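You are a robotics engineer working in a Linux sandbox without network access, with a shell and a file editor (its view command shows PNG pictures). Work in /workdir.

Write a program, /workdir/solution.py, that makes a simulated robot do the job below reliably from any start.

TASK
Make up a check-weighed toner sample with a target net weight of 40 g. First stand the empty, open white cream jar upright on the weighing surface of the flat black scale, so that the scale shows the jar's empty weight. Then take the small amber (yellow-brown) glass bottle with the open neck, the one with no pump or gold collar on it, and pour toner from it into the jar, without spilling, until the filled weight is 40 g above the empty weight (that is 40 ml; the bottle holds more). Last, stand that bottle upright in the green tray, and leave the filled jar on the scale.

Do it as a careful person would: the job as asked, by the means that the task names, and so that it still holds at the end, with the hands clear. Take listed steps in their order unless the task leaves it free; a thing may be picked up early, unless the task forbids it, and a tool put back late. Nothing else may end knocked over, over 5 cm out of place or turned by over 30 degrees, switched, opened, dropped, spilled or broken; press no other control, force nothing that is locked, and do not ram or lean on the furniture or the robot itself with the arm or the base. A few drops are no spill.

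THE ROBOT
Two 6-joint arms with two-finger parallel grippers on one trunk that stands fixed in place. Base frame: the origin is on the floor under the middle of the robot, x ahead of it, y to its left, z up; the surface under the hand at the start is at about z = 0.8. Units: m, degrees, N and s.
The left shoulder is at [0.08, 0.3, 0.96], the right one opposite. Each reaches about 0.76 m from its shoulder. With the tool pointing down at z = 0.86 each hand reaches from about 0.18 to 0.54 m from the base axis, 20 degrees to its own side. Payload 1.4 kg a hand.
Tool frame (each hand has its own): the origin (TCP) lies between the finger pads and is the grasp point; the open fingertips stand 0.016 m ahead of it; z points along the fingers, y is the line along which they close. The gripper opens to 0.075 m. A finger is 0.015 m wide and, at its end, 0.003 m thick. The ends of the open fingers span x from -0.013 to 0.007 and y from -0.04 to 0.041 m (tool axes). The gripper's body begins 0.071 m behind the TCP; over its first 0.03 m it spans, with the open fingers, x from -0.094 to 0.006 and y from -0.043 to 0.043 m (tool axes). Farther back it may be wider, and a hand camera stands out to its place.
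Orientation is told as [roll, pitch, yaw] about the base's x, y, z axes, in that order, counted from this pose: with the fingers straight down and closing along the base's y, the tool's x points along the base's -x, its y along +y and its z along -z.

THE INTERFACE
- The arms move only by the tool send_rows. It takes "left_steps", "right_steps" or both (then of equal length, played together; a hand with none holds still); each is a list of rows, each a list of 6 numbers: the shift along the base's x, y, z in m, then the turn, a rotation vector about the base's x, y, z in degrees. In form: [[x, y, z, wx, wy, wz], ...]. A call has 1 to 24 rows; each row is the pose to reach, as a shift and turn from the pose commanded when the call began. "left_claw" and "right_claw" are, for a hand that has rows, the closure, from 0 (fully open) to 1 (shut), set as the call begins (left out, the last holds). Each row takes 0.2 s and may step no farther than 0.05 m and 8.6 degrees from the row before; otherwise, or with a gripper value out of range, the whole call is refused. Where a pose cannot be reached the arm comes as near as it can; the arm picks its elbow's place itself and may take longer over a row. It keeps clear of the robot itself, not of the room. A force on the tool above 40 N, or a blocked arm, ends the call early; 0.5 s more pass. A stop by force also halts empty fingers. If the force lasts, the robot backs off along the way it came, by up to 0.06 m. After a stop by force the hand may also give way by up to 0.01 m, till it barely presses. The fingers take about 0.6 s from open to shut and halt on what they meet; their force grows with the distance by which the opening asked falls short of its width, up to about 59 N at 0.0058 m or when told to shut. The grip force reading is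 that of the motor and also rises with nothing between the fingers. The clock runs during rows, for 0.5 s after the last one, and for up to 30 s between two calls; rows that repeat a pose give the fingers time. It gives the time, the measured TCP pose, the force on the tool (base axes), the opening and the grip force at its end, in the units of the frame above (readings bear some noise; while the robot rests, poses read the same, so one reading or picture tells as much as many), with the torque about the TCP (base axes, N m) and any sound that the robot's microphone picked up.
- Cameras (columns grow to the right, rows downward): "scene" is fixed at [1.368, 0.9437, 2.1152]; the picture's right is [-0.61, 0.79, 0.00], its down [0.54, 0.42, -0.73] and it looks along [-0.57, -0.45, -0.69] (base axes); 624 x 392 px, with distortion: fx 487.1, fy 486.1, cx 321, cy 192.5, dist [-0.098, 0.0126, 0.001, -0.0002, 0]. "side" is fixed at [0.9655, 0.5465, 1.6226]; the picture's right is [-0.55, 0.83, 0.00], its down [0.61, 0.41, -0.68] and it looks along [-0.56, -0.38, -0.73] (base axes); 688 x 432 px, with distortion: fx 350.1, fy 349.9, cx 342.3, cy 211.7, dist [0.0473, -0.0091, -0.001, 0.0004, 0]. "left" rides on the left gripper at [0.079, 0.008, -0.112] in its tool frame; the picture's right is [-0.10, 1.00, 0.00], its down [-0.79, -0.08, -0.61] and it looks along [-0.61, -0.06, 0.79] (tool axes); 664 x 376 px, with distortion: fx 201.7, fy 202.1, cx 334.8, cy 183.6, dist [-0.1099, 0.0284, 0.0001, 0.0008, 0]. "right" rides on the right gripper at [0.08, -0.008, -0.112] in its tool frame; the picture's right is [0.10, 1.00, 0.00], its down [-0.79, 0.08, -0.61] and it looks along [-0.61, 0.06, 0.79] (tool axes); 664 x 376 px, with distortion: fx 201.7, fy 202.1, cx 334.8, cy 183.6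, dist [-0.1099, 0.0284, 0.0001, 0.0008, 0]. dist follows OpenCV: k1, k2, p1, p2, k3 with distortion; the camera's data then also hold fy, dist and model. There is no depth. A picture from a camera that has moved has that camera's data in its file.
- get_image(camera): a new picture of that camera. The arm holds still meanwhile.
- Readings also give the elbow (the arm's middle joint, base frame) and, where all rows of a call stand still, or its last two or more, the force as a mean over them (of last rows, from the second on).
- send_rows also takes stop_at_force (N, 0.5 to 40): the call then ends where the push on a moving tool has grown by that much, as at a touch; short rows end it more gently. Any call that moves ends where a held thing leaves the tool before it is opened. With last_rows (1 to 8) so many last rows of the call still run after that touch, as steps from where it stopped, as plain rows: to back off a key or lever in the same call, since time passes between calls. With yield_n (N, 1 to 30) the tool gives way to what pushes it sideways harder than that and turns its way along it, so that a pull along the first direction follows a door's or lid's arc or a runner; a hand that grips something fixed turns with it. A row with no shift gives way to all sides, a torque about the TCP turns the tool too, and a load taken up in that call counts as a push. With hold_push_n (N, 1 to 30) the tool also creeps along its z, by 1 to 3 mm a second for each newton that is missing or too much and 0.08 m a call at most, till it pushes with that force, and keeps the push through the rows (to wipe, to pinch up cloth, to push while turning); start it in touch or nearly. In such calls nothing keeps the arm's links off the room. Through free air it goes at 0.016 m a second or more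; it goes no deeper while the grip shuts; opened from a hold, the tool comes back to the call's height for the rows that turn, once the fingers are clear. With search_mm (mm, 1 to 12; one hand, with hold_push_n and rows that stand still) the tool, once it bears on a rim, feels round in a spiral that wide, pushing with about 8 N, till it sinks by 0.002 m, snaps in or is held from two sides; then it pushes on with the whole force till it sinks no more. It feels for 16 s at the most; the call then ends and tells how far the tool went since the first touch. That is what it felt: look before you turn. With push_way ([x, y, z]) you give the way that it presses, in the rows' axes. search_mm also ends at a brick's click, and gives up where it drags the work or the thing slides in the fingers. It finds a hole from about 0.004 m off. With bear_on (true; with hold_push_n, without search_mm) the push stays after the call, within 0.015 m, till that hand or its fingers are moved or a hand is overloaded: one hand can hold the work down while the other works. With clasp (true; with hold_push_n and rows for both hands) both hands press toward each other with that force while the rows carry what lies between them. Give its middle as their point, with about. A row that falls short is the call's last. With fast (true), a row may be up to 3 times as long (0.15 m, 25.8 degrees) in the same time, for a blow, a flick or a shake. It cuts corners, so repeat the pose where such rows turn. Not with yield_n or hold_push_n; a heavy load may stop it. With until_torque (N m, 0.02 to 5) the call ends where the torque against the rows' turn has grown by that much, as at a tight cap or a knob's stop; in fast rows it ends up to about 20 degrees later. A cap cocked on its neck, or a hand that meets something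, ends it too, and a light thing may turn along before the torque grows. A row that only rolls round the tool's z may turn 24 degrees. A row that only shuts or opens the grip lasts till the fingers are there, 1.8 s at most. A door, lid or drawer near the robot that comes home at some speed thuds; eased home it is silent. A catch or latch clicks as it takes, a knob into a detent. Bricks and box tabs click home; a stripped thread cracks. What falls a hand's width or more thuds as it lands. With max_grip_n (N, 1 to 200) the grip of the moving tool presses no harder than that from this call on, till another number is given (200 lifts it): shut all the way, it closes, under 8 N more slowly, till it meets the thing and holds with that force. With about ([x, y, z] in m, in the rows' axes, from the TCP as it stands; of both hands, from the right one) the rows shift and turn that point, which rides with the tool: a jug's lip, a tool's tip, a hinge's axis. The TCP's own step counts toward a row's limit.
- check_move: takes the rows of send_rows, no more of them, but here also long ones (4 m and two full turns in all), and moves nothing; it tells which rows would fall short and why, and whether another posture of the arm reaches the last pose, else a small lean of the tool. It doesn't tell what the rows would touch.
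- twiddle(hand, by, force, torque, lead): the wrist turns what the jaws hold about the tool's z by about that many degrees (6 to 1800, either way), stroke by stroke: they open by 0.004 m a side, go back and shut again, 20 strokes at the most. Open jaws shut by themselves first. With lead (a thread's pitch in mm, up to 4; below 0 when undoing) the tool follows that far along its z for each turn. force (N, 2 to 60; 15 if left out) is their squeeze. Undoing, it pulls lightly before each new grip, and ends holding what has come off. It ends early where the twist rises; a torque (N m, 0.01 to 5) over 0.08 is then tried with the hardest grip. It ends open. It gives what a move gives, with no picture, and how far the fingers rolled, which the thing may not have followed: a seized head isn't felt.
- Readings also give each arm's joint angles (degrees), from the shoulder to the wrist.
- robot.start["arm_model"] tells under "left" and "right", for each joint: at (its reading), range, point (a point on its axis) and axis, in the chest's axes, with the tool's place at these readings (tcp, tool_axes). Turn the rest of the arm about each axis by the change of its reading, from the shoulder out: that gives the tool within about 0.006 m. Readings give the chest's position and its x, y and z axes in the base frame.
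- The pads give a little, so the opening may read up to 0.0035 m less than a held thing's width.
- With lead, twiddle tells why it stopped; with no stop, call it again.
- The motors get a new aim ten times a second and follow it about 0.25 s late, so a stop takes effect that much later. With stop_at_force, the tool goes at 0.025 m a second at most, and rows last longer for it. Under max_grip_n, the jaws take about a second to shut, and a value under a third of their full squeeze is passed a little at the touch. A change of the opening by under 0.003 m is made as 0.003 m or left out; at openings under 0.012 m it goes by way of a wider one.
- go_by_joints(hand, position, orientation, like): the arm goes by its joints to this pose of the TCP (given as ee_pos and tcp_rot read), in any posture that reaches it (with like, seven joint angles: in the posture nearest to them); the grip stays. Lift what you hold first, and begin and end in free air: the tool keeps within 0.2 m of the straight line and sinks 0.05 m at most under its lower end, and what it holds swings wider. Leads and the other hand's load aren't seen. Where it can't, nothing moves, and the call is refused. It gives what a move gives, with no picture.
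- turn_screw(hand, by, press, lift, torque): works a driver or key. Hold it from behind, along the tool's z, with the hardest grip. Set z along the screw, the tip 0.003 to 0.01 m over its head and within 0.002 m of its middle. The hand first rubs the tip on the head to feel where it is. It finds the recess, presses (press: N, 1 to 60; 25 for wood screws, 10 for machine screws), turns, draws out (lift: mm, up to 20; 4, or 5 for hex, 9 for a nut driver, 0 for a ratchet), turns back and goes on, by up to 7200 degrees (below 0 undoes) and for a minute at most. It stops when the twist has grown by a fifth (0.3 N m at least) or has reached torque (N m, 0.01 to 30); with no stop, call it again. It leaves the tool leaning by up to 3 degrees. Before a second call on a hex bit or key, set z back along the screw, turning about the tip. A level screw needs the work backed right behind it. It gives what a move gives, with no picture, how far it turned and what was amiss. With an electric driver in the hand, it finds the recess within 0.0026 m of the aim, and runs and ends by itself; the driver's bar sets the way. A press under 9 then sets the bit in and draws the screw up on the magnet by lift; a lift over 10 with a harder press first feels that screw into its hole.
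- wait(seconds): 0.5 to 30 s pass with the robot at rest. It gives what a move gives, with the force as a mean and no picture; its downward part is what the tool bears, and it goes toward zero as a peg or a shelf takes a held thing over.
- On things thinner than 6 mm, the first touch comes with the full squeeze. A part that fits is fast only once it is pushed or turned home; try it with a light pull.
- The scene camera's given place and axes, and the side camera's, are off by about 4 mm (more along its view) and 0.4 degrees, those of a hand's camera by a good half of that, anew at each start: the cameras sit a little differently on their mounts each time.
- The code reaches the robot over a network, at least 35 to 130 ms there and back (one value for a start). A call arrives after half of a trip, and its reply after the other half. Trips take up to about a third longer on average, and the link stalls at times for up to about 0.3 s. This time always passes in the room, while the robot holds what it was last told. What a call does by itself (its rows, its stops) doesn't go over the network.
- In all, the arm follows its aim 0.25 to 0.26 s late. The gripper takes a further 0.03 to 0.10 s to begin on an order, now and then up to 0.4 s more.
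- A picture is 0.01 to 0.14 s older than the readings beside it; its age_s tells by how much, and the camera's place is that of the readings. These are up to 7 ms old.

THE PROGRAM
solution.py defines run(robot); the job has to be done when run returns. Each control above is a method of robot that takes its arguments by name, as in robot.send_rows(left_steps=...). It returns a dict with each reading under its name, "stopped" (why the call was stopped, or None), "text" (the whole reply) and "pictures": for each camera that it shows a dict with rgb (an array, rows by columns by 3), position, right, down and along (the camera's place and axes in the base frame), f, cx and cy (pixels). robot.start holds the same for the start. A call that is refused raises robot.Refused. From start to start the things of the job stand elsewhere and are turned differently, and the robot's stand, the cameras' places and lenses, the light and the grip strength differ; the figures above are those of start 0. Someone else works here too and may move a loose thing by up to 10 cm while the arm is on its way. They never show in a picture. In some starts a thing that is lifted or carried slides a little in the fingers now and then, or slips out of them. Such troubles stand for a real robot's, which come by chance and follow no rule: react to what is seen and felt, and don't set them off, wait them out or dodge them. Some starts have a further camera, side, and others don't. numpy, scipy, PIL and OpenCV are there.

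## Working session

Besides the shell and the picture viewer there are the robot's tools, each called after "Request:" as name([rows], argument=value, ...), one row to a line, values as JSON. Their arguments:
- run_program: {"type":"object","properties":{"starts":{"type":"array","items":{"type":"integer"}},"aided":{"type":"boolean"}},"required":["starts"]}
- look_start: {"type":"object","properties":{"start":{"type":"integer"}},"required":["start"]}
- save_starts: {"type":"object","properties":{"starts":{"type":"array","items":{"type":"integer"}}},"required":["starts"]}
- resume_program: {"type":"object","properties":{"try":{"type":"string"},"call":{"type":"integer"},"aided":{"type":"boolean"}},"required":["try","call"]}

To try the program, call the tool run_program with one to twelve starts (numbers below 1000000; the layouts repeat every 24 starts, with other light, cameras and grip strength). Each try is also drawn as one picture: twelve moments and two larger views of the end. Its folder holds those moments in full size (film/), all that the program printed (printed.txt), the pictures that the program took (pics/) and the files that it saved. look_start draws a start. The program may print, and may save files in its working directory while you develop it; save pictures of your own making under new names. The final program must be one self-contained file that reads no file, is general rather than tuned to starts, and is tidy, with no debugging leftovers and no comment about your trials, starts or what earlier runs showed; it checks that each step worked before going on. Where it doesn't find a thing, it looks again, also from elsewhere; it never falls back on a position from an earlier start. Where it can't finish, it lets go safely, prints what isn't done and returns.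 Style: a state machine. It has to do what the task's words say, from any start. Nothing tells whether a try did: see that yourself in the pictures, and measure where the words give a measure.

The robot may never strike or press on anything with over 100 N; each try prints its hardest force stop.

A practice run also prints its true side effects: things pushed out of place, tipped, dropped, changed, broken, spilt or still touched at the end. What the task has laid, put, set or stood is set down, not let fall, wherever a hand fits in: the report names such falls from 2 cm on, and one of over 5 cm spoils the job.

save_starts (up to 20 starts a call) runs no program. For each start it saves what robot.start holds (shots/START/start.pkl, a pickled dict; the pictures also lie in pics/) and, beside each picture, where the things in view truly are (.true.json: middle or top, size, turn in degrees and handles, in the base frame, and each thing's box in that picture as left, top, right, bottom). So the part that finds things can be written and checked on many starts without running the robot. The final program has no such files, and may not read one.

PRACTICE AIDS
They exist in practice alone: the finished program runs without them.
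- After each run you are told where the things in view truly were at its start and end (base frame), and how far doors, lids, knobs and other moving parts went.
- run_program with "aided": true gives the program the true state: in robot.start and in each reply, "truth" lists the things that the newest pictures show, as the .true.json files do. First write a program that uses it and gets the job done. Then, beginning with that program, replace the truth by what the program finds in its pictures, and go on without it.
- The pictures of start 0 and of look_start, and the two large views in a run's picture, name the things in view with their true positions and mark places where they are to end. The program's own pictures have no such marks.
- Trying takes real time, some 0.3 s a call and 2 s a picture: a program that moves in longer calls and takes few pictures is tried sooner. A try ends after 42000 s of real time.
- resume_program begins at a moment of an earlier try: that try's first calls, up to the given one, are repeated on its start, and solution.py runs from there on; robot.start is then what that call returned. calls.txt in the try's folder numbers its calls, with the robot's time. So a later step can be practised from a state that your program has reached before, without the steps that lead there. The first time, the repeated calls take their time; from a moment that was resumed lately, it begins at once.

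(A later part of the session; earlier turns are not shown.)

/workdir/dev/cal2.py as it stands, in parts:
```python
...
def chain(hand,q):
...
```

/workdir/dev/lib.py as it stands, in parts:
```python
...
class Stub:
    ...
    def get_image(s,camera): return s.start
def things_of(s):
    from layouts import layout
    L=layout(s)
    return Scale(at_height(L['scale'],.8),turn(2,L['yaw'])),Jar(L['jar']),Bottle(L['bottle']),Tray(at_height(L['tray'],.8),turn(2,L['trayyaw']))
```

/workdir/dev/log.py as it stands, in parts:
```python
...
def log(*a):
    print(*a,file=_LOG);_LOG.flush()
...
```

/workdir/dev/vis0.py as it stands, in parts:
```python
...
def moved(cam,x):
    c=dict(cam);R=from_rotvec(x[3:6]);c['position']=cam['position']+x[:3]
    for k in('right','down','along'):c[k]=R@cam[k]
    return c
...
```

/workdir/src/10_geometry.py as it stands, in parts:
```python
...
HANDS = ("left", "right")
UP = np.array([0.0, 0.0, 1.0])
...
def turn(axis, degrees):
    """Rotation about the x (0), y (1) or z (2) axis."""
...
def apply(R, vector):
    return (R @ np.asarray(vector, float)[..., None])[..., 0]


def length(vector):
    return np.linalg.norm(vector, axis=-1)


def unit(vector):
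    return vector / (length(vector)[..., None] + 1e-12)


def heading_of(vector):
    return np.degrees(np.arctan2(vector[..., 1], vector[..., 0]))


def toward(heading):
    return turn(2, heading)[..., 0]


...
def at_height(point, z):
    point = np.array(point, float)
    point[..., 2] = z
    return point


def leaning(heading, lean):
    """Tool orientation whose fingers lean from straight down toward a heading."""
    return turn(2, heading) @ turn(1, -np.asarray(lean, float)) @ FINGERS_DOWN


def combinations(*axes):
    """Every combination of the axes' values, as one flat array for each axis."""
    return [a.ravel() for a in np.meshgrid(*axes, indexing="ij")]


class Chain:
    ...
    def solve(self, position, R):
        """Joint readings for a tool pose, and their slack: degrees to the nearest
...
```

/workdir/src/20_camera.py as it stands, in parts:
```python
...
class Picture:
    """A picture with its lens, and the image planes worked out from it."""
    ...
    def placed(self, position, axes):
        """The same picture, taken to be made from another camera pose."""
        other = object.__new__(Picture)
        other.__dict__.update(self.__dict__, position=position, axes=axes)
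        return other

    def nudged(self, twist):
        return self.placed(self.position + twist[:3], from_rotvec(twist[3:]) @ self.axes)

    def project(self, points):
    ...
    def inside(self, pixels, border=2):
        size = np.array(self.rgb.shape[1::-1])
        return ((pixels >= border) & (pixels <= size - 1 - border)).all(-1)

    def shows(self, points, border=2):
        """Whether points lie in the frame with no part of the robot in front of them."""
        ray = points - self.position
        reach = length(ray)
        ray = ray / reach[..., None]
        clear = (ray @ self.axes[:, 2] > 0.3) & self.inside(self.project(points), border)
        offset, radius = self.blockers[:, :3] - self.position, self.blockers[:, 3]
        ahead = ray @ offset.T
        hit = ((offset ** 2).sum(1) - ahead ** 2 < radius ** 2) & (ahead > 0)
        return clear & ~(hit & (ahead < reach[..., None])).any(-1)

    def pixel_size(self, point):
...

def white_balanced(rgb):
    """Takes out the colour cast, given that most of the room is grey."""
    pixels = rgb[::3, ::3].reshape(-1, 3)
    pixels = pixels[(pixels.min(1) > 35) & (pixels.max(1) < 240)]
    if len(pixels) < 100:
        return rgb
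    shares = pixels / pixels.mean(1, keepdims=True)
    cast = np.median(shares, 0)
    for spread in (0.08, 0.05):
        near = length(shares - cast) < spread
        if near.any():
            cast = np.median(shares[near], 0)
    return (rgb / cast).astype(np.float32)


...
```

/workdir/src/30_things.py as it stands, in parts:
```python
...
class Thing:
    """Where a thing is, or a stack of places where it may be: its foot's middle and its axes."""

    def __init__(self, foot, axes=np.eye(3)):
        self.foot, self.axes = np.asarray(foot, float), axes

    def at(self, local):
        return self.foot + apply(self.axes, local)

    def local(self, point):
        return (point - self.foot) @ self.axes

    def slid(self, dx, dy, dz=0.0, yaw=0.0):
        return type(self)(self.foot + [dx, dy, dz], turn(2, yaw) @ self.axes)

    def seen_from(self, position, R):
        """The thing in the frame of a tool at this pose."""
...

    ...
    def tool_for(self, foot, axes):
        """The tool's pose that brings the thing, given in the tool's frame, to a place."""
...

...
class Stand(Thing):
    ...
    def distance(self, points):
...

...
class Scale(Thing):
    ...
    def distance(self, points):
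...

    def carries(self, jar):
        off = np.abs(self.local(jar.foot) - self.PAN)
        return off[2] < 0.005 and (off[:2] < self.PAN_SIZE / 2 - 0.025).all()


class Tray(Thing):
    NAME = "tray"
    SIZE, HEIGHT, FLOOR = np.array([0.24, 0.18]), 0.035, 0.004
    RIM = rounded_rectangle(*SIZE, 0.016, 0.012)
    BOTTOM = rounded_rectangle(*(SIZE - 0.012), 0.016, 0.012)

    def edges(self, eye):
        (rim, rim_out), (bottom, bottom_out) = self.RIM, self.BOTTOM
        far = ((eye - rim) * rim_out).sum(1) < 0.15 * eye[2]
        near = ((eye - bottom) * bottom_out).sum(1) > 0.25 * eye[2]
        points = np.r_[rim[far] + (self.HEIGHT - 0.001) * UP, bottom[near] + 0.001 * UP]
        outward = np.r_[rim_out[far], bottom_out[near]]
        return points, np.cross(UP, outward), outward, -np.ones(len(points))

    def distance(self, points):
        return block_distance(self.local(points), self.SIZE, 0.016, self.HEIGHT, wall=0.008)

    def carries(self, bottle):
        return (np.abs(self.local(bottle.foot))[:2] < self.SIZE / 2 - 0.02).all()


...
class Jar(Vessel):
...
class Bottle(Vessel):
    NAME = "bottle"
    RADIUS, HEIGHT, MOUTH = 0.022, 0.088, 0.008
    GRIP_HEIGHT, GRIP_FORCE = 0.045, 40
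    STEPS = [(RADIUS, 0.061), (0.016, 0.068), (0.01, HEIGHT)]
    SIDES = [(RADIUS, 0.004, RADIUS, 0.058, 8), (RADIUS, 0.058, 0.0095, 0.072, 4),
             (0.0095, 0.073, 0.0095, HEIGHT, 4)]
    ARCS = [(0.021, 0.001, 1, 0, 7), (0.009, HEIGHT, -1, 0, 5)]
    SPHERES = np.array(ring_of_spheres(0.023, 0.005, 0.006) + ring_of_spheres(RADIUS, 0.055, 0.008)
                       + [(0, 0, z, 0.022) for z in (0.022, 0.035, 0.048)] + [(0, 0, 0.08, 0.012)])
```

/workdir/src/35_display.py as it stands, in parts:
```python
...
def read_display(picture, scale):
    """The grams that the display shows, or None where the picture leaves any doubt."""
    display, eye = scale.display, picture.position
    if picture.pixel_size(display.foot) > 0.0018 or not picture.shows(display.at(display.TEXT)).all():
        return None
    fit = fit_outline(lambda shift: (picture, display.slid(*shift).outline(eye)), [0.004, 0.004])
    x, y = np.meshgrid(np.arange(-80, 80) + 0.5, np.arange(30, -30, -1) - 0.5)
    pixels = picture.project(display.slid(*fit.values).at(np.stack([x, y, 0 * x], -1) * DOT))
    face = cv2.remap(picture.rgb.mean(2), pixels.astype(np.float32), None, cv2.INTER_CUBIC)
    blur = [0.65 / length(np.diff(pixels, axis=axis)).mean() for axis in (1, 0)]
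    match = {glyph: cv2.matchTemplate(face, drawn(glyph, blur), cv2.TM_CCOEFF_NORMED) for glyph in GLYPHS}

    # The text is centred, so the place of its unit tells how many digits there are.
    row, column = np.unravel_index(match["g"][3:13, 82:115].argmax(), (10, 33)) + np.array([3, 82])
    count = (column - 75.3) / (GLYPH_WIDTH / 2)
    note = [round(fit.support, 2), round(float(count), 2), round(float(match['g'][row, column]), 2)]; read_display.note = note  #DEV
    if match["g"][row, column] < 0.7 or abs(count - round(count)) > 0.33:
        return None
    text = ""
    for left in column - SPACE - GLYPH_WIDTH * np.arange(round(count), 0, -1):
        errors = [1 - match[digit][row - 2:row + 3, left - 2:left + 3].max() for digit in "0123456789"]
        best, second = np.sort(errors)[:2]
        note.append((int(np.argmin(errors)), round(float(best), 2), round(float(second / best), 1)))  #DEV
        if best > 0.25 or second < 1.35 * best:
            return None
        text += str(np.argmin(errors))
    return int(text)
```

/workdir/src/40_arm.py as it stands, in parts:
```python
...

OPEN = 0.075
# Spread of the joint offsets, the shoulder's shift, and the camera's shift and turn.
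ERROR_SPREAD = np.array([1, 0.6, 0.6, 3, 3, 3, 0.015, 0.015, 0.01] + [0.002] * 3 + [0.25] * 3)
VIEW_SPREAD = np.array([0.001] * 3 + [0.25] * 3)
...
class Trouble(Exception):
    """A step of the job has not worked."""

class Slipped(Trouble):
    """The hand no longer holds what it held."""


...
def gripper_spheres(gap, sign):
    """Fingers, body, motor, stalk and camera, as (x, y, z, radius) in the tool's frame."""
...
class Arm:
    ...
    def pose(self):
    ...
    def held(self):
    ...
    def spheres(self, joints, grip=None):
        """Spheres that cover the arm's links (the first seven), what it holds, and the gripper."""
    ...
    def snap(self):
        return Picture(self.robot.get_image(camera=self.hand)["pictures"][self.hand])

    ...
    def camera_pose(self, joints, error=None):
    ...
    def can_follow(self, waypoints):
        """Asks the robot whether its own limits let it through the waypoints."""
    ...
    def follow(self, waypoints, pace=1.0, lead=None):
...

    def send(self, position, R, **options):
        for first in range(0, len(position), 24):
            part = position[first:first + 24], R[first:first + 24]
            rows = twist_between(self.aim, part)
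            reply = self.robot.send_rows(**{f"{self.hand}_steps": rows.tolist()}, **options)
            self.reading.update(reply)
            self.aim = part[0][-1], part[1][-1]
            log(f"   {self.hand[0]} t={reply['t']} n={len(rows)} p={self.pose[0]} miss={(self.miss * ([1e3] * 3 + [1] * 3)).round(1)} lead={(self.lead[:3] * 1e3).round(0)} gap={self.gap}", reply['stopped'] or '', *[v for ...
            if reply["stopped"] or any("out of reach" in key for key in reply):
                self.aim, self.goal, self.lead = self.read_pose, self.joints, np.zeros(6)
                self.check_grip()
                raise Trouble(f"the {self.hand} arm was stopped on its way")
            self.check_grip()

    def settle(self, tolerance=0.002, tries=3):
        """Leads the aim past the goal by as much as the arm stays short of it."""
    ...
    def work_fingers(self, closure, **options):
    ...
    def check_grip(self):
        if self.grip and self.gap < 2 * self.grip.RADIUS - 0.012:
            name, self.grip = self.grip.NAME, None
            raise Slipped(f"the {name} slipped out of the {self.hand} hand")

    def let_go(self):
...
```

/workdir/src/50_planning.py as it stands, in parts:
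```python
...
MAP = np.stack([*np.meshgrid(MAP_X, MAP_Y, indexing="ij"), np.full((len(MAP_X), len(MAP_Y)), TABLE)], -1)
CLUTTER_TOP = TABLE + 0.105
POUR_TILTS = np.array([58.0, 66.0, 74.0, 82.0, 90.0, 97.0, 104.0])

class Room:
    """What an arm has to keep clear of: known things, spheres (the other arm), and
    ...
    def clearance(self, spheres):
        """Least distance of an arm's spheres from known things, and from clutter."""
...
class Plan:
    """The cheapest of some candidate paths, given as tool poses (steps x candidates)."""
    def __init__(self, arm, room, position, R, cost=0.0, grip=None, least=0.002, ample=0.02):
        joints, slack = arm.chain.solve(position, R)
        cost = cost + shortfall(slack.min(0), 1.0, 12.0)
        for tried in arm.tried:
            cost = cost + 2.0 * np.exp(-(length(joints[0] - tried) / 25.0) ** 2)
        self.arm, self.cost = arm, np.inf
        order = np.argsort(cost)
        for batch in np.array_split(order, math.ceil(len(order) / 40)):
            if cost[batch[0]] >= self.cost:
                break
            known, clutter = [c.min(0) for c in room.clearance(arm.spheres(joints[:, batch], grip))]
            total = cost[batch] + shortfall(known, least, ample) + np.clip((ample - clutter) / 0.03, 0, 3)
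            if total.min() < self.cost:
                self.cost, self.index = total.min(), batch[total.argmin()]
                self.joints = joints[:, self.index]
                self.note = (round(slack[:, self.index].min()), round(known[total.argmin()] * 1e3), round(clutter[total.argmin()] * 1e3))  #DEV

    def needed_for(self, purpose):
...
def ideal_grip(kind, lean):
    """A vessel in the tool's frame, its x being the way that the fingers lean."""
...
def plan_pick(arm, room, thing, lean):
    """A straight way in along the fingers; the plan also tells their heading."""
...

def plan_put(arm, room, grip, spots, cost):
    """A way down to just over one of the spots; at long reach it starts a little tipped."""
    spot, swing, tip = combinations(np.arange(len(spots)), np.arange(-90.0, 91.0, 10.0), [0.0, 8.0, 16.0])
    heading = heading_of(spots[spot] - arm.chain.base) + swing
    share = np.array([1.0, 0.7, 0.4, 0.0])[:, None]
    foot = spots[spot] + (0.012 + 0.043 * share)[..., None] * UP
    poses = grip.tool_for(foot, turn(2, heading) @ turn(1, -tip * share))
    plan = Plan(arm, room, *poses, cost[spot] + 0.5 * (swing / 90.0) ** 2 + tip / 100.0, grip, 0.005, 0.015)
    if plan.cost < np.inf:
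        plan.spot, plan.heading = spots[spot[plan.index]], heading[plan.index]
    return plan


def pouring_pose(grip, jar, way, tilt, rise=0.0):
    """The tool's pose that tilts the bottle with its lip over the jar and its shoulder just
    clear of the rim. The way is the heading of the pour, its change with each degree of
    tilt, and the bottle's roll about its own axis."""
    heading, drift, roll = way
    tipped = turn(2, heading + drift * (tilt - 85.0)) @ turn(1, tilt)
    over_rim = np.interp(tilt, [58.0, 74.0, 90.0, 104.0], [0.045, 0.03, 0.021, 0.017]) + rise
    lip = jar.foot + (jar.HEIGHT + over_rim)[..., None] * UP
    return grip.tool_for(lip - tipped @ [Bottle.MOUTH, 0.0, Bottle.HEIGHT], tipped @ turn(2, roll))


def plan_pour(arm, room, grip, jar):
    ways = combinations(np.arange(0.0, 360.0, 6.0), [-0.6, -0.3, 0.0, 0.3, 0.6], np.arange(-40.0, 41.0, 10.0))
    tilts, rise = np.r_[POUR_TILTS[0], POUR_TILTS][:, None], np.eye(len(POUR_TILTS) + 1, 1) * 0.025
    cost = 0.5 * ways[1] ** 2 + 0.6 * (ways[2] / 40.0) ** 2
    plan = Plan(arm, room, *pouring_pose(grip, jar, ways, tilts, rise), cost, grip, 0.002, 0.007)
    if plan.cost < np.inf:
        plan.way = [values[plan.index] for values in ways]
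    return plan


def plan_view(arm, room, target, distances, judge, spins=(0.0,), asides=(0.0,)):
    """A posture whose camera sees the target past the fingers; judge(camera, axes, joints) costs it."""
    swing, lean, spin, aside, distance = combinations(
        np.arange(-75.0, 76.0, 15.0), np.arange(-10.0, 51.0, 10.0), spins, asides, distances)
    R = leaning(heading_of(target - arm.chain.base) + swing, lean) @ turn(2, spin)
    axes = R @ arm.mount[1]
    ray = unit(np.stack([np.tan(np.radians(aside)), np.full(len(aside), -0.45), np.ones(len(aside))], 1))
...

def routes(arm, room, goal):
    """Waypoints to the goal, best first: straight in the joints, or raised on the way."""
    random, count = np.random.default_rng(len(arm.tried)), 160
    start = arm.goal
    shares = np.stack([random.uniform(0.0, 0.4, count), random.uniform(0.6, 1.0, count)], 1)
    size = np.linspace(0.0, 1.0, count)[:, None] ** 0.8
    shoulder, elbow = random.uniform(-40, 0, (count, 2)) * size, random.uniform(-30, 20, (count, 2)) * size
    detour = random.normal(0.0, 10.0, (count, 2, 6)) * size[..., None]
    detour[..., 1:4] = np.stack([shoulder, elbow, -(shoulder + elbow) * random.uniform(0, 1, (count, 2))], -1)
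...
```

```bash
cd /workdir && python - <<'EOF'
def sub(f,*pairs):
    s=open(f).read()
    for a,b in pairs:
        assert s.count(a)==1,(f,a)
        s=s.replace(a,b)
    open(f,'w').write(s)
sub('src/35_display.py',('best > 0.25 or','best > 0.2 or'))
sub('src/20_camera.py',('''        ray = points - self.position
        reach = length(ray)
        ray = ray / reach[..., None]
        clear = (ray @ self.axes[:, 2] > 0.3) & self.inside(self.project(points), border)
        offset, radius = self.blockers[:, :3] - self.position, self.blockers[:, 3]
        ahead = ray @ offset.T
        hit = ((offset ** 2).sum(1) - ahead ** 2 < radius ** 2) & (ahead > 0)
        return clear & ~(hit & (ahead < reach[..., None])).any(-1)
''','''        ahead = unit(points - self.position) @ self.axes[:, 2] > 0.3
        framed = self.inside(self.project(points), border)
        return ahead & framed & ~hidden(self.position, points, self.blockers)
'''),('''def white_balanced(rgb):''','''def hidden(first, second, spheres):
    """Whether one of the spheres lies between a point and each of some other points."""
    offset, ray = spheres[:, :3] - first, second - first
    ahead = unit(ray) @ offset.T
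    hit = ((offset ** 2).sum(1) - ahead ** 2 < spheres[:, 3] ** 2) & (ahead > 0)
    return (hit & (ahead < length(ray)[..., None])).any(-1)


def white_balanced(rgb):'''))
s=open('src/50_planning.py').read()
s=s.replace("+ np.clip((ample - clutter) / 0.03, 0, 3)","+ np.maximum(ample - clutter, 0) / 0.02")
a=s.index('def plan_put');b=s.index('def routes')
s=s[:a]+'''def plan_put(arm, room, grip, spots, cost):
    """A way down to one of the spots; at long reach it starts a little tipped."""
    spot, swing, tip = combinations(np.arange(len(spots)), np.arange(-90.0, 91.0, 10.0), [0.0, 8.0, 16.0])
    heading = heading_of(spots[spot] - arm.chain.base) + swing
    share = np.array([1.0, 0.7, 0.4, 0.0, 0.0])[:, None]
    height = np.array([0.055, 0.042, 0.03, HOVER, 0.0])[:, None, None]
    poses = grip.tool_for(spots[spot] + height * UP, turn(2, heading) @ turn(1, -tip * share))
    above_floor = type(grip)(grip.at(0.015 * UP), grip.axes)
    cost = cost[spot] + 0.5 * (swing / 90.0) ** 2 + tip / 100.0
    plan = Plan(arm, room, *poses, cost, above_floor, 0.005, 0.015)
    if plan.cost < np.inf:
        plan.spot, plan.heading = spots[spot[plan.index]], heading[plan.index]
    return plan


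def plan_rise(arm, room, height):
    """A straight way up; where the reach is short it also draws the hand back or tips it."""
    position, R = arm.chain.pose(arm.goal)
    backward = unit(np.cross(UP, R[:, 1]))
    back, tip = combinations([0.0, 0.25, 0.5, 0.8, 1.2], [0.0, 8.0, 16.0])
    share = np.array([0.4, 0.7, 1.0])[:, None]
    position = position + share[..., None] * height * (UP + back[:, None] * backward)
    return Plan(arm, room, position, R @ turn(1, -tip * share), 0.1 * back + tip / 100.0, arm.grip, -0.04, 0.01)


def pouring_pose(grip, jar, way, tilt, rise=0.0):
    """The tool's pose that tilts the bottle with its lip over the jar and its shoulder just
    clear of the rim. The way is the heading of the pour, its change with each degree of tilt,
    the bottle's roll about its own axis, and the room that the lower finger needs then."""
    heading, drift, roll, lift = way
    tipped = turn(2, heading + drift * (tilt - 85.0)) @ turn(1, tilt)
    over_rim = np.interp(tilt, [58.0, 74.0, 90.0, 104.0], [0.045, 0.03, 0.021, 0.017])
    over_rim = over_rim + rise + lift * np.interp(tilt, [66.0, 104.0], [0.0, 1.0])
    lip = jar.foot + (jar.HEIGHT + over_rim)[..., None] * UP
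    return grip.tool_for(lip - tipped @ [Bottle.MOUTH, 0.0, Bottle.HEIGHT], tipped @ turn(2, roll))


def plan_pour(arm, room, grip, jar):
    ways = combinations(np.arange(0.0, 360.0, 6.0), [-0.5, 0.0, 0.5],
                        np.arange(-50.0, 51.0, 10.0), [0.0, 0.007, 0.014])
    tilts, rise = np.r_[POUR_TILTS[0], POUR_TILTS][:, None], np.eye(len(POUR_TILTS) + 1, 1) * 0.025
    cost = 0.5 * ways[1] ** 2 + 0.6 * (ways[2] / 40.0) ** 2 + ways[3] / 0.015
    plan = Plan(arm, room, *pouring_pose(grip, jar, ways, tilts, rise), cost, grip, 0.002, 0.007)
    if plan.cost < np.inf:
        plan.way = [values[plan.index] for values in ways]
    return plan


def plan_view(arm, room, target, distance, elevation, used=(), judge=None):
    """A posture whose camera sees the target past the fingers, from about this distance and
    elevation, and not from the directions already used; judge(joints) may add a cost."""
    swing, lean, spin, aside, stretch = combinations(
        np.arange(-75.0, 76.0, 15.0), np.arange(-10.0, 51.0, 10.0), np.arange(-60.0, 61.0, 30.0),
        [-30.0, -15.0, 0.0, 15.0, 30.0], [1.0, 1.15, 1.3, 1.5, 1.75])
    R = leaning(heading_of(target - arm.chain.base) + swing, lean) @ turn(2, spin)
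    ray = unit(np.stack([np.tan(np.radians(aside)), np.full(len(aside), -0.45), np.ones(len(aside))], 1))
    ray = apply(R @ arm.mount[1], ray)
    camera = target - distance * stretch[:, None] * ray
    cost = 1.5 * (stretch - 1) + 0.3 * (aside / 30.0) ** 2 + 0.1 * (swing ** 2 + spin ** 2) / 60.0 ** 2
    cost += ((np.degrees(np.arcsin(-ray[:, 2])) - elevation) / 40.0) ** 2
    for direction in used:
        cost += 1.5 * np.exp(-(length(ray - direction) / 0.4) ** 2)
    for corner in target + 0.028 * toward([45, 135, 225, 315]):
        cost[hidden(corner, camera, room.spheres)] += 1.0
    position = camera - R @ arm.mount[0]
    if judge:
        cost += judge(arm.chain.solve(position, R)[0])
    return Plan(arm, room, position[None], R[None], cost, arm.grip, 0.02, 0.035)


'''+s[b:]
s=s.replace("POUR_TILTS = ","HOVER = 0.012\nPOUR_TILTS = ",1)
open('src/50_planning.py','w').write(s)
sub('src/30_things.py',('''    """Where a thing is, or a stack of places where it may be: its foot's middle and its axes."""
''','''    """Where a thing is, or a stack of places where it may be: its foot's middle and its axes."""

    PLANES = ("light",)
'''),('''    NAME = "tray"
''','''    NAME, PLANES = "tray", ("green",)
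'''),('''    NAME = "bottle"
''','''    NAME, PLANES = "bottle", ("light", "amber")
'''),('''    def carries(self, jar):
''','''    def spots(self):
        """The pan's middle, or a little nearer to the robot where that is far away, and its cost."""
        middle = self.at(self.PAN)
        nearer = np.clip(length(middle[:2]) - 0.52, 0.0, 0.025)
        return (middle - nearer * toward(heading_of(middle)))[None], np.zeros(1)

    def carries(self, jar):
'''),('''    def carries(self, bottle):
''','''    def spots(self):
        """Places on the floor, well inside the wall, and their costs."""
        u, v = combinations(np.linspace(-1, 1, 11), np.linspace(-1, 1, 7))
        spots = np.stack([0.075 * u, 0.045 * v, np.full(len(u), self.FLOOR)], 1)
        return self.at(spots), 0.3 * np.maximum(u ** 4, v ** 4) + 0.02 * (u ** 2 + v ** 2)

    def carries(self, bottle):
'''))
sub('src/40_arm.py',('''class Slipped(Trouble):
    """The hand no longer holds what it held."""
''','''class Blocked(Trouble):
    """An arm has no clear route to where it should go, and has not moved."""
'''),('raise Slipped','raise Trouble'))
EOF
cat > dev/sub.py <<'EOF'
def sub(f,*pairs):
    f='/workdir/src/'+f if not f.startswith('/') else f
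    s=open(f).read()
    for a,b in pairs:
        assert s.count(a)==1,(f,s.count(a),a)
        s=s.replace(a,b)
    open(f,'w').write(s)
def between(f,a,b,new):
    f='/workdir/src/'+f if not f.startswith('/') else f
    s=open(f).read();i=s.index(a);j=s.index(b,i+1) if b else len(s)
    open(f,'w').write(s[:i]+new+s[j:])
EOF
cat > dev/feas2.py <<'EOF'
from lib import *
import time
r=Stub();arms=[Arm(r,dict(r.start),h) for h in HANDS];free=np.ones(MAP.shape[:2],np.float32)
for s in range(24):
    scale,jar,bottle,tray=things_of(s);t=time.time();line=f'{s:2d}';J=Jar(scale.spots()[0][0]);room=Room([scale,J,tray],free)
    bj=[];bb=[]
    for a in arms:
        for lean in(20,30,40,50,58):
            p=plan_pick(a,Room([scale,bottle,tray],free),jar,lean);q=plan_put(a,Room([scale,bottle,tray],free),ideal_grip(Jar,lean),*scale.spots())
            bj.append((round(float(p.cost+q.cost+((lean-28)/40)**2),2),lean,a.hand))
        for lean in(44,50,56,60):
            p=plan_pick(a,room,bottle,lean);g=ideal_grip(Bottle,lean)
            w=plan_pour(a,room,g,J);q=plan_put(a,room,g,*tray.spots())
            bb.append((round(float(p.cost+w.cost+q.cost),1),lean,a.hand,' '.join(f'{x.cost:.1f}{getattr(x,"note",())[:2]}'.replace(' ','') for x in(p,w,q)),[float(x) for x in getattr(w,'way',[0])]))
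    print(line,min(bj),min(bb),round(time.time()-t))
EOF
cd dev && python feas2.py
```

```text
 0 (0.25, 30, 'left') (0.0, 56, 'left', '0.0(14,14) 0.0(16,7) 0.0(12,18)', [234.0, 0.0, 0.0, 0.0]) 1
 1 (0.25, 30, 'left') (0.3, 56, 'right', '0.1(10,17) 0.0(12,7) 0.2(10,18)', [294.0, 0.0, 10.0, 0.0]) 1
 2 (0.25, 30, 'right') (0.1, 56, 'left', '0.0(27,22) 0.0(12,7) 0.1(12,18)', [228.0, 0.0, 10.0, 0.0]) 1
 3 (0.25, 30, 'left') (0.2, 56, 'left', '0.0(17,22) 0.0(17,7) 0.1(9,18)', [78.0, 0.0, -10.0, 0.0]) 1
 4 (0.25, 30, 'left') (0.0, 56, 'left', '0.0(17,22) 0.0(20,7) 0.0(12,18)', [54.0, 0.0, -10.0, 0.0]) 1
 5 (0.25, 30, 'right') (0.2, 50, 'right', '0.0(22,33) 0.0(13,7) 0.2(11,18)', [282.0, 0.0, 0.0, 0.0]) 1
 6 (0.34, 40, 'right') (inf, 44, 'left', '0.0(31,32) inf() 0.3(9,18)', [0.0]) 1
 7 (0.25, 30, 'left') (0.0, 50, 'right', '0.0(42,15) 0.0(14,7) 0.0(12,18)', [288.0, 0.0, 0.0, 0.0]) 1
 8 (0.25, 30, 'left') (0.0, 50, 'right', '0.0(30,33) 0.0(16,7) 0.0(13,18)', [300.0, 0.0, 0.0, 0.0]) 1
 9 (0.25, 30, 'left') (0.1, 50, 'left', '0.0(17,15) 0.0(13,7) 0.1(12,18)', [222.0, 0.0, 0.0, 0.0]) 1
10 (0.25, 30, 'right') (0.0, 50, 'right', '0.0(21,33) 0.0(20,7) 0.0(12,18)', [294.0, 0.0, 0.0, 0.0]) 1
11 (0.26, 30, 'right') (0.1, 56, 'left', '0.0(23,22) 0.0(18,7) 0.0(11,18)', [228.0, 0.0, 10.0, 0.0]) 1
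12 (0.25, 30, 'right') (0.3, 56, 'right', '0.0(49,22) 0.0(13,7) 0.3(9,14)', [132.0, 0.0, -10.0, 0.0]) 1
13 (0.25, 30, 'right') (0.1, 50, 'left', '0.1(19,18) 0.0(13,7) 0.0(14,18)', [72.0, 0.0, 0.0, 0.0]) 1
14 (0.34, 40, 'right') (0.1, 56, 'left', '0.0(45,22) 0.0(13,7) 0.0(15,14)', [78.0, 0.0, -10.0, 0.0]) 1
15 (0.25, 30, 'right') (0.3, 50, 'left', '0.0(21,30) 0.2(11,5) 0.2(12,18)', [216.0, 0.0, 10.0, 0.0]) 1
16 (0.79, 50, 'right') (1.1, 60, 'left', '0.2(16,12) 0.9(9,4) 0.0(13,16)', [240.0, 0.0, 30.0, 0.0]) 1
17 (0.25, 30, 'left') (0.0, 50, 'right', '0.0(50,19) 0.0(13,7) 0.0(13,18)', [144.0, 0.0, 0.0, 0.0]) 1
18 (0.25, 30, 'left') (0.0, 56, 'left', '0.0(12,15) 0.0(11,7) 0.0(12,18)', [72.0, 0.0, 0.0, 0.0]) 1
19 (0.38, 40, 'right') (2.1, 60, 'left', '0.1(18,12) 2.0(14,2) 0.1(11,16)', [240.0, 0.0, 40.0, 0.007]) 1
20 (0.25, 30, 'left') (0.1, 50, 'left', '0.1(25,18) 0.0(18,7) 0.0(20,15)', [66.0, 0.0, 0.0, 0.0]) 1
21 (0.25, 30, 'right') (0.2, 56, 'right', '0.0(17,22) 0.0(14,7) 0.2(10,16)', [114.0, 0.0, 0.0, 0.0]) 1
22 (0.25, 30, 'right') (0.2, 60, 'right', '0.1(33,12) 0.2(21,7) 0.0(12,16)', [120.0, 0.0, -20.0, 0.0]) 1
23 (0.34, 40, 'right') (0.0, 56, 'left', '0.0(32,22) 0.0(13,7) 0.0(10,18)', [72.0, 0.0, 0.0, 0.0]) 1
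```

```bash
cd /workdir/dev && cat > feas3.py <<'EOF'
from lib import *
r=Stub();arms=[Arm(r,dict(r.start),h) for h in HANDS];free=np.ones(MAP.shape[:2],np.float32)
for s in (6,19):
    scale,jar,bottle,tray=things_of(s);J=Jar(scale.spots()[0][0]);room=Room([scale,J,tray],free)
    for a in arms:
        for lean in (50,56,60):
            p=plan_pick(a,Room([scale,tray],free),bottle,lean);g=ideal_grip(Bottle,lean);put=plan_put(a,room,g,*tray.spots())
            ways = combinations(np.arange(0.0, 360.0, 6.0), [-0.5, 0.0, 0.5], np.arange(-90.0, 91.0, 10.0),[.014])
            q,slack=a.chain.solve(*pouring_pose(g,J,ways,POUR_TILTS[:,None]))
            sl=slack.min(0);ok=np.where(sl>1)[0]
            sp=a.spheres(q[:,ok],g);c=room.clearance(sp)[0];j=c.min(0).argmax();i=ok[j]
            d=J.distance(sp[:,j,:,:3])-sp[:,j,:,3]
            print(s,a.hand,lean,round(p.cost,1),round(put.cost,1),[float(w[i]) for w in ways],(c[:,j]*1e3).round(),slack[:,i].round(),d.argmin(1)-27,(d.min(1)*1e3).round())
print(gripper_spheres(.044,1)[[22,23,28,29,34,35,42,43,44]])
EOF
python feas3.py
```

```text
6 left 50 0.0 0.1 [72.0, 0.5, -50.0, 0.014] [ 1.  2.  3.  5.  0. -3. -6.] [ 5. 10. 16. 23. 21. 12.  3.] [ 3  3  9  9 27 27 27] [ 1.  2.  3.  5.  0. -3. -6.]
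6 left 56 0.0 0.0 [66.0, -0.5, -40.0, 0.014] [ 3.  3.  6.  8. 11.  9.  6.] [ 1.  7. 11. 12. 11.  8.  5.] [ 3  3  9  9  9 27 27] [ 3.  3.  6.  8. 11.  9.  6.]
6 left 60 0.1 0.0 [72.0, 0.5, -40.0, 0.014] [ 3.  2.  6.  9. 11. 13. 10.] [ 3.  6. 10. 15. 18. 11.  3.] [ 3  3  3  9  9 27 27] [ 3.  2.  6.  9. 11. 13. 10.]
6 right 50 0.2 inf [138.0, -0.5, -30.0, 0.014] [ 5.  7.  7. 10. 10.  7.  4.] [ 7. 14. 15. 16. 17. 16. 16.] [ 3  3  9  9 27 27 27] [ 5.  7.  7. 10. 10.  7.  4.]
6 right 56 0.0 inf [288.0, 0.0, 30.0, 0.014] [ 5.  6.  9. 11. 14. 14. 12.] [ 6.  9. 12. 14. 17. 19. 21.] [ 2  2  8  8  8 26 26] [ 5.  6.  9. 11. 14. 14. 12.]
6 right 60 0.1 inf [294.0, 0.0, 30.0, 0.014] [ 5.  5.  9. 12. 14. 18. 17.] [ 7.  9. 10. 11. 12. 13. 14.] [ 2  2  2  8  8 20 26] [ 5.  5.  9. 12. 14. 18. 17.]
19 left 50 0.0 0.3 [222.0, 0.5, 30.0, 0.014] [ 5.  7.  7. 10. 10.  7.  4.] [ 3. 11. 17. 19. 19. 19. 19.] [ 2  2  8  8 26 26 26] [ 5.  7.  7. 10. 10.  7.  4.]
19 left 56 0.0 0.1 [72.0, -0.5, -30.0, 0.014] [ 5.  6.  9. 11. 14. 14. 12.] [ 2.  8. 12. 14. 13. 10.  6.] [ 3  3  9  9  9 27 27] [ 5.  6.  9. 11. 14. 14. 12.]
19 left 60 0.1 0.1 [240.0, 0.0, 30.0, 0.014] [ 5.  5.  9. 12. 14. 18. 17.] [3. 5. 6. 7. 7. 8. 9.] [ 2  2  2  8  8 20 26] [ 5.  5.  9. 12. 14. 18. 17.]
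19 right 50 0.0 inf [144.0, 0.0, -40.0, 0.014] [ 2.  4.  5.  7.  5.  2. -1.] [ 9. 15. 22. 19. 14.  9.  3.] [ 3  3  9  9 27 27 27] [ 2.  4.  5.  7.  5.  2. -1.]
19 right 56 0.0 inf [288.0, 0.5, 40.0, 0.014] [ 3.  3.  6.  8. 11.  9.  6.] [ 9. 16. 21. 23. 23. 22. 19.] [ 2  2  8  8  8 26 26] [ 3.  3.  6.  8. 11.  9.  6.]
19 right 60 0.1 inf [138.0, -0.5, -40.0, 0.014] [ 3.  2.  6.  9. 11. 13. 10.] [ 7. 16. 22. 22. 21. 20. 18.] [ 3  3  3  9  9 27 27] [ 3.  2.  6.  9. 11. 13. 10.]
[[-0.005  -0.034  -0.045   0.012 ]
 [-0.005   0.034  -0.045   0.012 ]
 [-0.006  -0.0345 -0.058   0.0125]
 [-0.006   0.0345 -0.058   0.0125]
 [-0.012  -0.026  -0.082   0.019 ]
 [-0.012   0.     -0.082   0.019 ]
 [-0.076   0.026  -0.082   0.019 ]
 [-0.044   0.     -0.105   0.036 ]
 [-0.044   0.     -0.135   0.036 ]]
```

```bash
cd /workdir/dev && python - <<'EOF'
from sub import *
sub('50_planning.py',('''[0.045, 0.03, 0.021, 0.017])
    over_rim = over_rim + rise + lift * np.interp(tilt, [66.0, 104.0], [0.0, 1.0])
''','''[0.045, 0.03, 0.021, 0.017]) + lift + rise
'''),('np.eye(len(POUR_TILTS) + 1, 1) * 0.025','np.eye(len(POUR_TILTS) + 1, 1) * 0.015'),('np.arange(0.0, 360.0, 6.0), [-0.5','np.arange(0.0, 360.0, 4.0), [-0.5'))
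between('30_things.py','''        middle = self.at(self.PAN)''','''    def carries(self, jar)''','''        middle = self.at(self.PAN)
        nearer = -np.clip(length(middle[:2]) - 0.52, 0.0, 0.035) * toward(heading_of(middle))
        return self.at([self.PAN + np.clip(nearer @ self.axes, -0.025, 0.025)]), np.zeros(1)

''')
EOF
python feas2.py | sed -n '2p;7p;17p;20p;23p'
cat > ../src/70_bench.py <<'EOF'
# ----------------------------------------------------------------------------
# The robot at its bench: what it knows of the things there, and its basic skills
# ----------------------------------------------------------------------------

class Bench:
    def __init__(self, robot):
        self.robot, self.reading = robot, dict(robot.start)
        self.arms = [Arm(robot, self.reading, hand) for hand in HANDS]
        self.camera_errors = {name: np.zeros(6) for name in robot.start["pictures"] if name not in HANDS}
        self.things, self.last_seen = {}, {}
        self.clutter = np.zeros(MAP.shape[:2], np.float32)

    def other(self, arm):
        return self.arms[1 - self.arms.index(arm)]

    def holder(self, kind):
        return next((arm for arm in self.arms if isinstance(arm.grip, kind)), None)

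    def room(self, arm, without=None, other_postures=None):
        """The room round an arm, with the other arm where it is or in the given postures."""
        other = self.other(arm)
        postures = np.reshape(other.joints if other_postures is None else other_postures, (-1, 6))
        things = [thing for kind, thing in self.things.items() if kind is not without]
        return Room(things, self.clutter, other.spheres(postures, other.grip).reshape(-1, 4))

    def wait(self, seconds):
        self.reading.update(self.robot.wait(seconds=seconds))
        for arm in self.arms:
            arm.check_grip()

    # Moving

    def move(self, arm, goal, pace=1.0):
        for waypoints in itertools.islice(routes(arm, self.room(arm), goal), 6):
            if arm.can_follow(waypoints):
                return arm.follow(waypoints, pace, lead=USUAL_LEAD)
        arm.tried.append(goal)
        raise Blocked(f"the {arm.hand} arm found no clear route")

    def rise(self, arm, height):
        plan = plan_rise(arm, self.room(arm), height).needed_for("rise")
        arm.follow(plan.joints, 0.4, lead=np.where(USUAL_LEAD > 0, 2 * USUAL_LEAD, arm.lead))

    def park(self, arm):
        side = -arm.chain.sign
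        goal = arm.nominal.solve(np.array([0.3, 0.52 * side, 1.0]), leaning(42.0 * side, 15.0))[0]
        if length(goal - arm.goal) > 1.0:
            self.move(arm, goal)

    # Looking

    def look(self, arm):
        picture = arm.snap().placed(*arm.camera_pose(arm.joints))
        own = arm.spheres(arm.joints, arm.grip)[7:-3]
        picture.blockers = np.r_[own, self.room(arm).spheres]
        return picture

    def overview(self):
        pictures = {}
        for name, error in self.camera_errors.items():
            picture = Picture(self.robot.get_image(camera=name)["pictures"][name]).nudged(error)
            picture.blockers = np.vstack([arm.spheres(arm.joints, arm.grip) for arm in self.arms])
            pictures[name] = picture
        return pictures

    def views(self, arms, target, distance, elevation, count, judge=None, other_postures=None):
        """Brings one of the arms to one view of a place after another, for as long as asked."""
        used, arms = [], list(arms)
        for _ in range(count):
            apart = [] if len(arms) > 1 else other_postures
            plans = [plan_view(arm, self.room(arm, None, apart), target, distance, elevation, used, judge)
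                     for arm in arms]
            plan = min(plans, key=lambda plan: plan.cost)
            if plan.cost == np.inf:
                return
            plan.needed_for('view')  #DEV
            try:
                if len(arms) > 1:
                    self.park(self.other(plan.arm))
                self.move(plan.arm, plan.joints[0])
            except Blocked:
                continue
            yield plan.arm
            used.append(unit(target - plan.arm.camera_pose(plan.arm.joints)[0]))

    def track(self, kind, *arms):
        """Measures anew where a thing is, with the first of the arms' cameras that shows it."""
        for arm in arms:
            thing = refit(self.look(arm), self.things[kind])
            if thing:
                self.things[kind] = thing
                return thing
        self.lose(kind)

    def lose(self, kind):
        self.last_seen[kind] = self.things.pop(kind).foot
        raise Trouble(f"the {kind.NAME} is not seen where it was")

    # Taking up and setting down

    def pick(self, arm, kind, lean):
        self.park(self.other(arm))
        plan = plan_pick(arm, self.room(arm, kind), self.things[kind], lean).needed_for(f"take the {kind.NAME}")
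        planned, R = self.things[kind], leaning(plan.heading, lean)
        self.move(arm, plan.joints[0])
        for back in (0.065, 0.04, 0.0):
            thing = self.track(kind, arm)
            if length(thing.foot - planned.foot) > 0.025:
                raise Trouble(f"the {kind.NAME} has moved")
            arm.reach(thing.foot + kind.GRIP_HEIGHT * UP - back * R[:, 2], R, 0.35)
            arm.settle()
        grip = self.track(kind, arm).seen_from(*arm.pose)
        off_centre = grip.at(kind.GRIP_HEIGHT * UP)
        log('  off centre', off_centre)  #DEV
        if length(off_centre) > 0.012:
            raise Trouble(f"the {kind.NAME} is not between the fingers")
        arm.work_fingers(1.0, max_grip_n=kind.GRIP_FORCE)
        self.wait(0.5)
        if not -0.006 < arm.gap - 2 * kind.RADIUS < 0.003:
            arm.tried.append(plan.joints[0])
            raise Trouble(f"the fingers did not close on the {kind.NAME}'s body")
        arm.grip = grip.slid(0.0, -off_centre[1])
        self.last_seen[kind] = self.things.pop(kind).foot
        self.rise(arm, 0.06)

    def put(self, arm, plan):
        kind, upright = type(arm.grip), turn(2, plan.heading)
        self.move(arm, plan.joints[0], 0.6)
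        arm.settle(0.005)
        arm.follow(plan.joints[1:-1], 0.3)
        arm.settle()
        for depth in np.arange(HOVER - 0.005, -0.03, -0.004):
            arm.reach(*arm.grip.tool_for(plan.spot + depth * UP, upright), 0.2)
            height = arm.held.foot[2] - plan.spot[2]
            if depth < min(height - 0.01, -0.006):
                break
        else:
            raise Trouble(f"the {kind.NAME} did not come to stand")
        arm.reach(*arm.grip.tool_for(plan.spot + (height - 0.004) * UP, upright), 0.2)
        self.things[kind] = kind(at_height(arm.held.foot, plan.spot[2]))
        arm.let_go()
        self.rise(arm, 0.065)


EOF
python - <<'EOF'
from sub import *
sub('40_arm.py',('OPEN = 0.075\n','OPEN = 0.075\nUSUAL_LEAD = np.array([0.0, 0.0, 0.005, 0.0, 0.0, 0.0])\n'),
('''    def send(self, position, R, **options):''','''    def reach(self, position, R, pace):
        """Goes straight to a pose close by."""
        joints, slack = self.chain.solve(position, R)
        if slack < 0.2:
            raise Trouble(f"the {self.hand} arm cannot reach that far")
        self.follow([joints], pace)

    def send(self, position, R, **options):'''))
EOF
```

```text
 1 (0.25, 30, 'left') (0.2, 60, 'left', '0.1(37,12) 0.1(10,7) 0.1(11,16)', [52.0, 0.0, -10.0, 0.0]) 1
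 6 (0.34, 40, 'right') (1.9, 60, 'left', '0.1(12,12) 1.8(4,5) 0.0(12,16)', [228.0, 0.0, 40.0, 0.007]) 1
16 (0.79, 50, 'right') (1.0, 56, 'left', '0.1(19,22) 0.8(11,6) 0.0(11,18)', [228.0, 0.0, 30.0, 0.007]) 1
19 (0.34, 40, 'right') (1.4, 60, 'left', '0.1(18,12) 1.2(18,5) 0.1(11,16)', [60.0, 0.0, -40.0, 0.007]) 1
22 (0.25, 30, 'right') (0.1, 56, 'right', '0.0(27,22) 0.1(9,7) 0.1(12,18)', [284.0, 0.0, 10.0, 0.0]) 1
```

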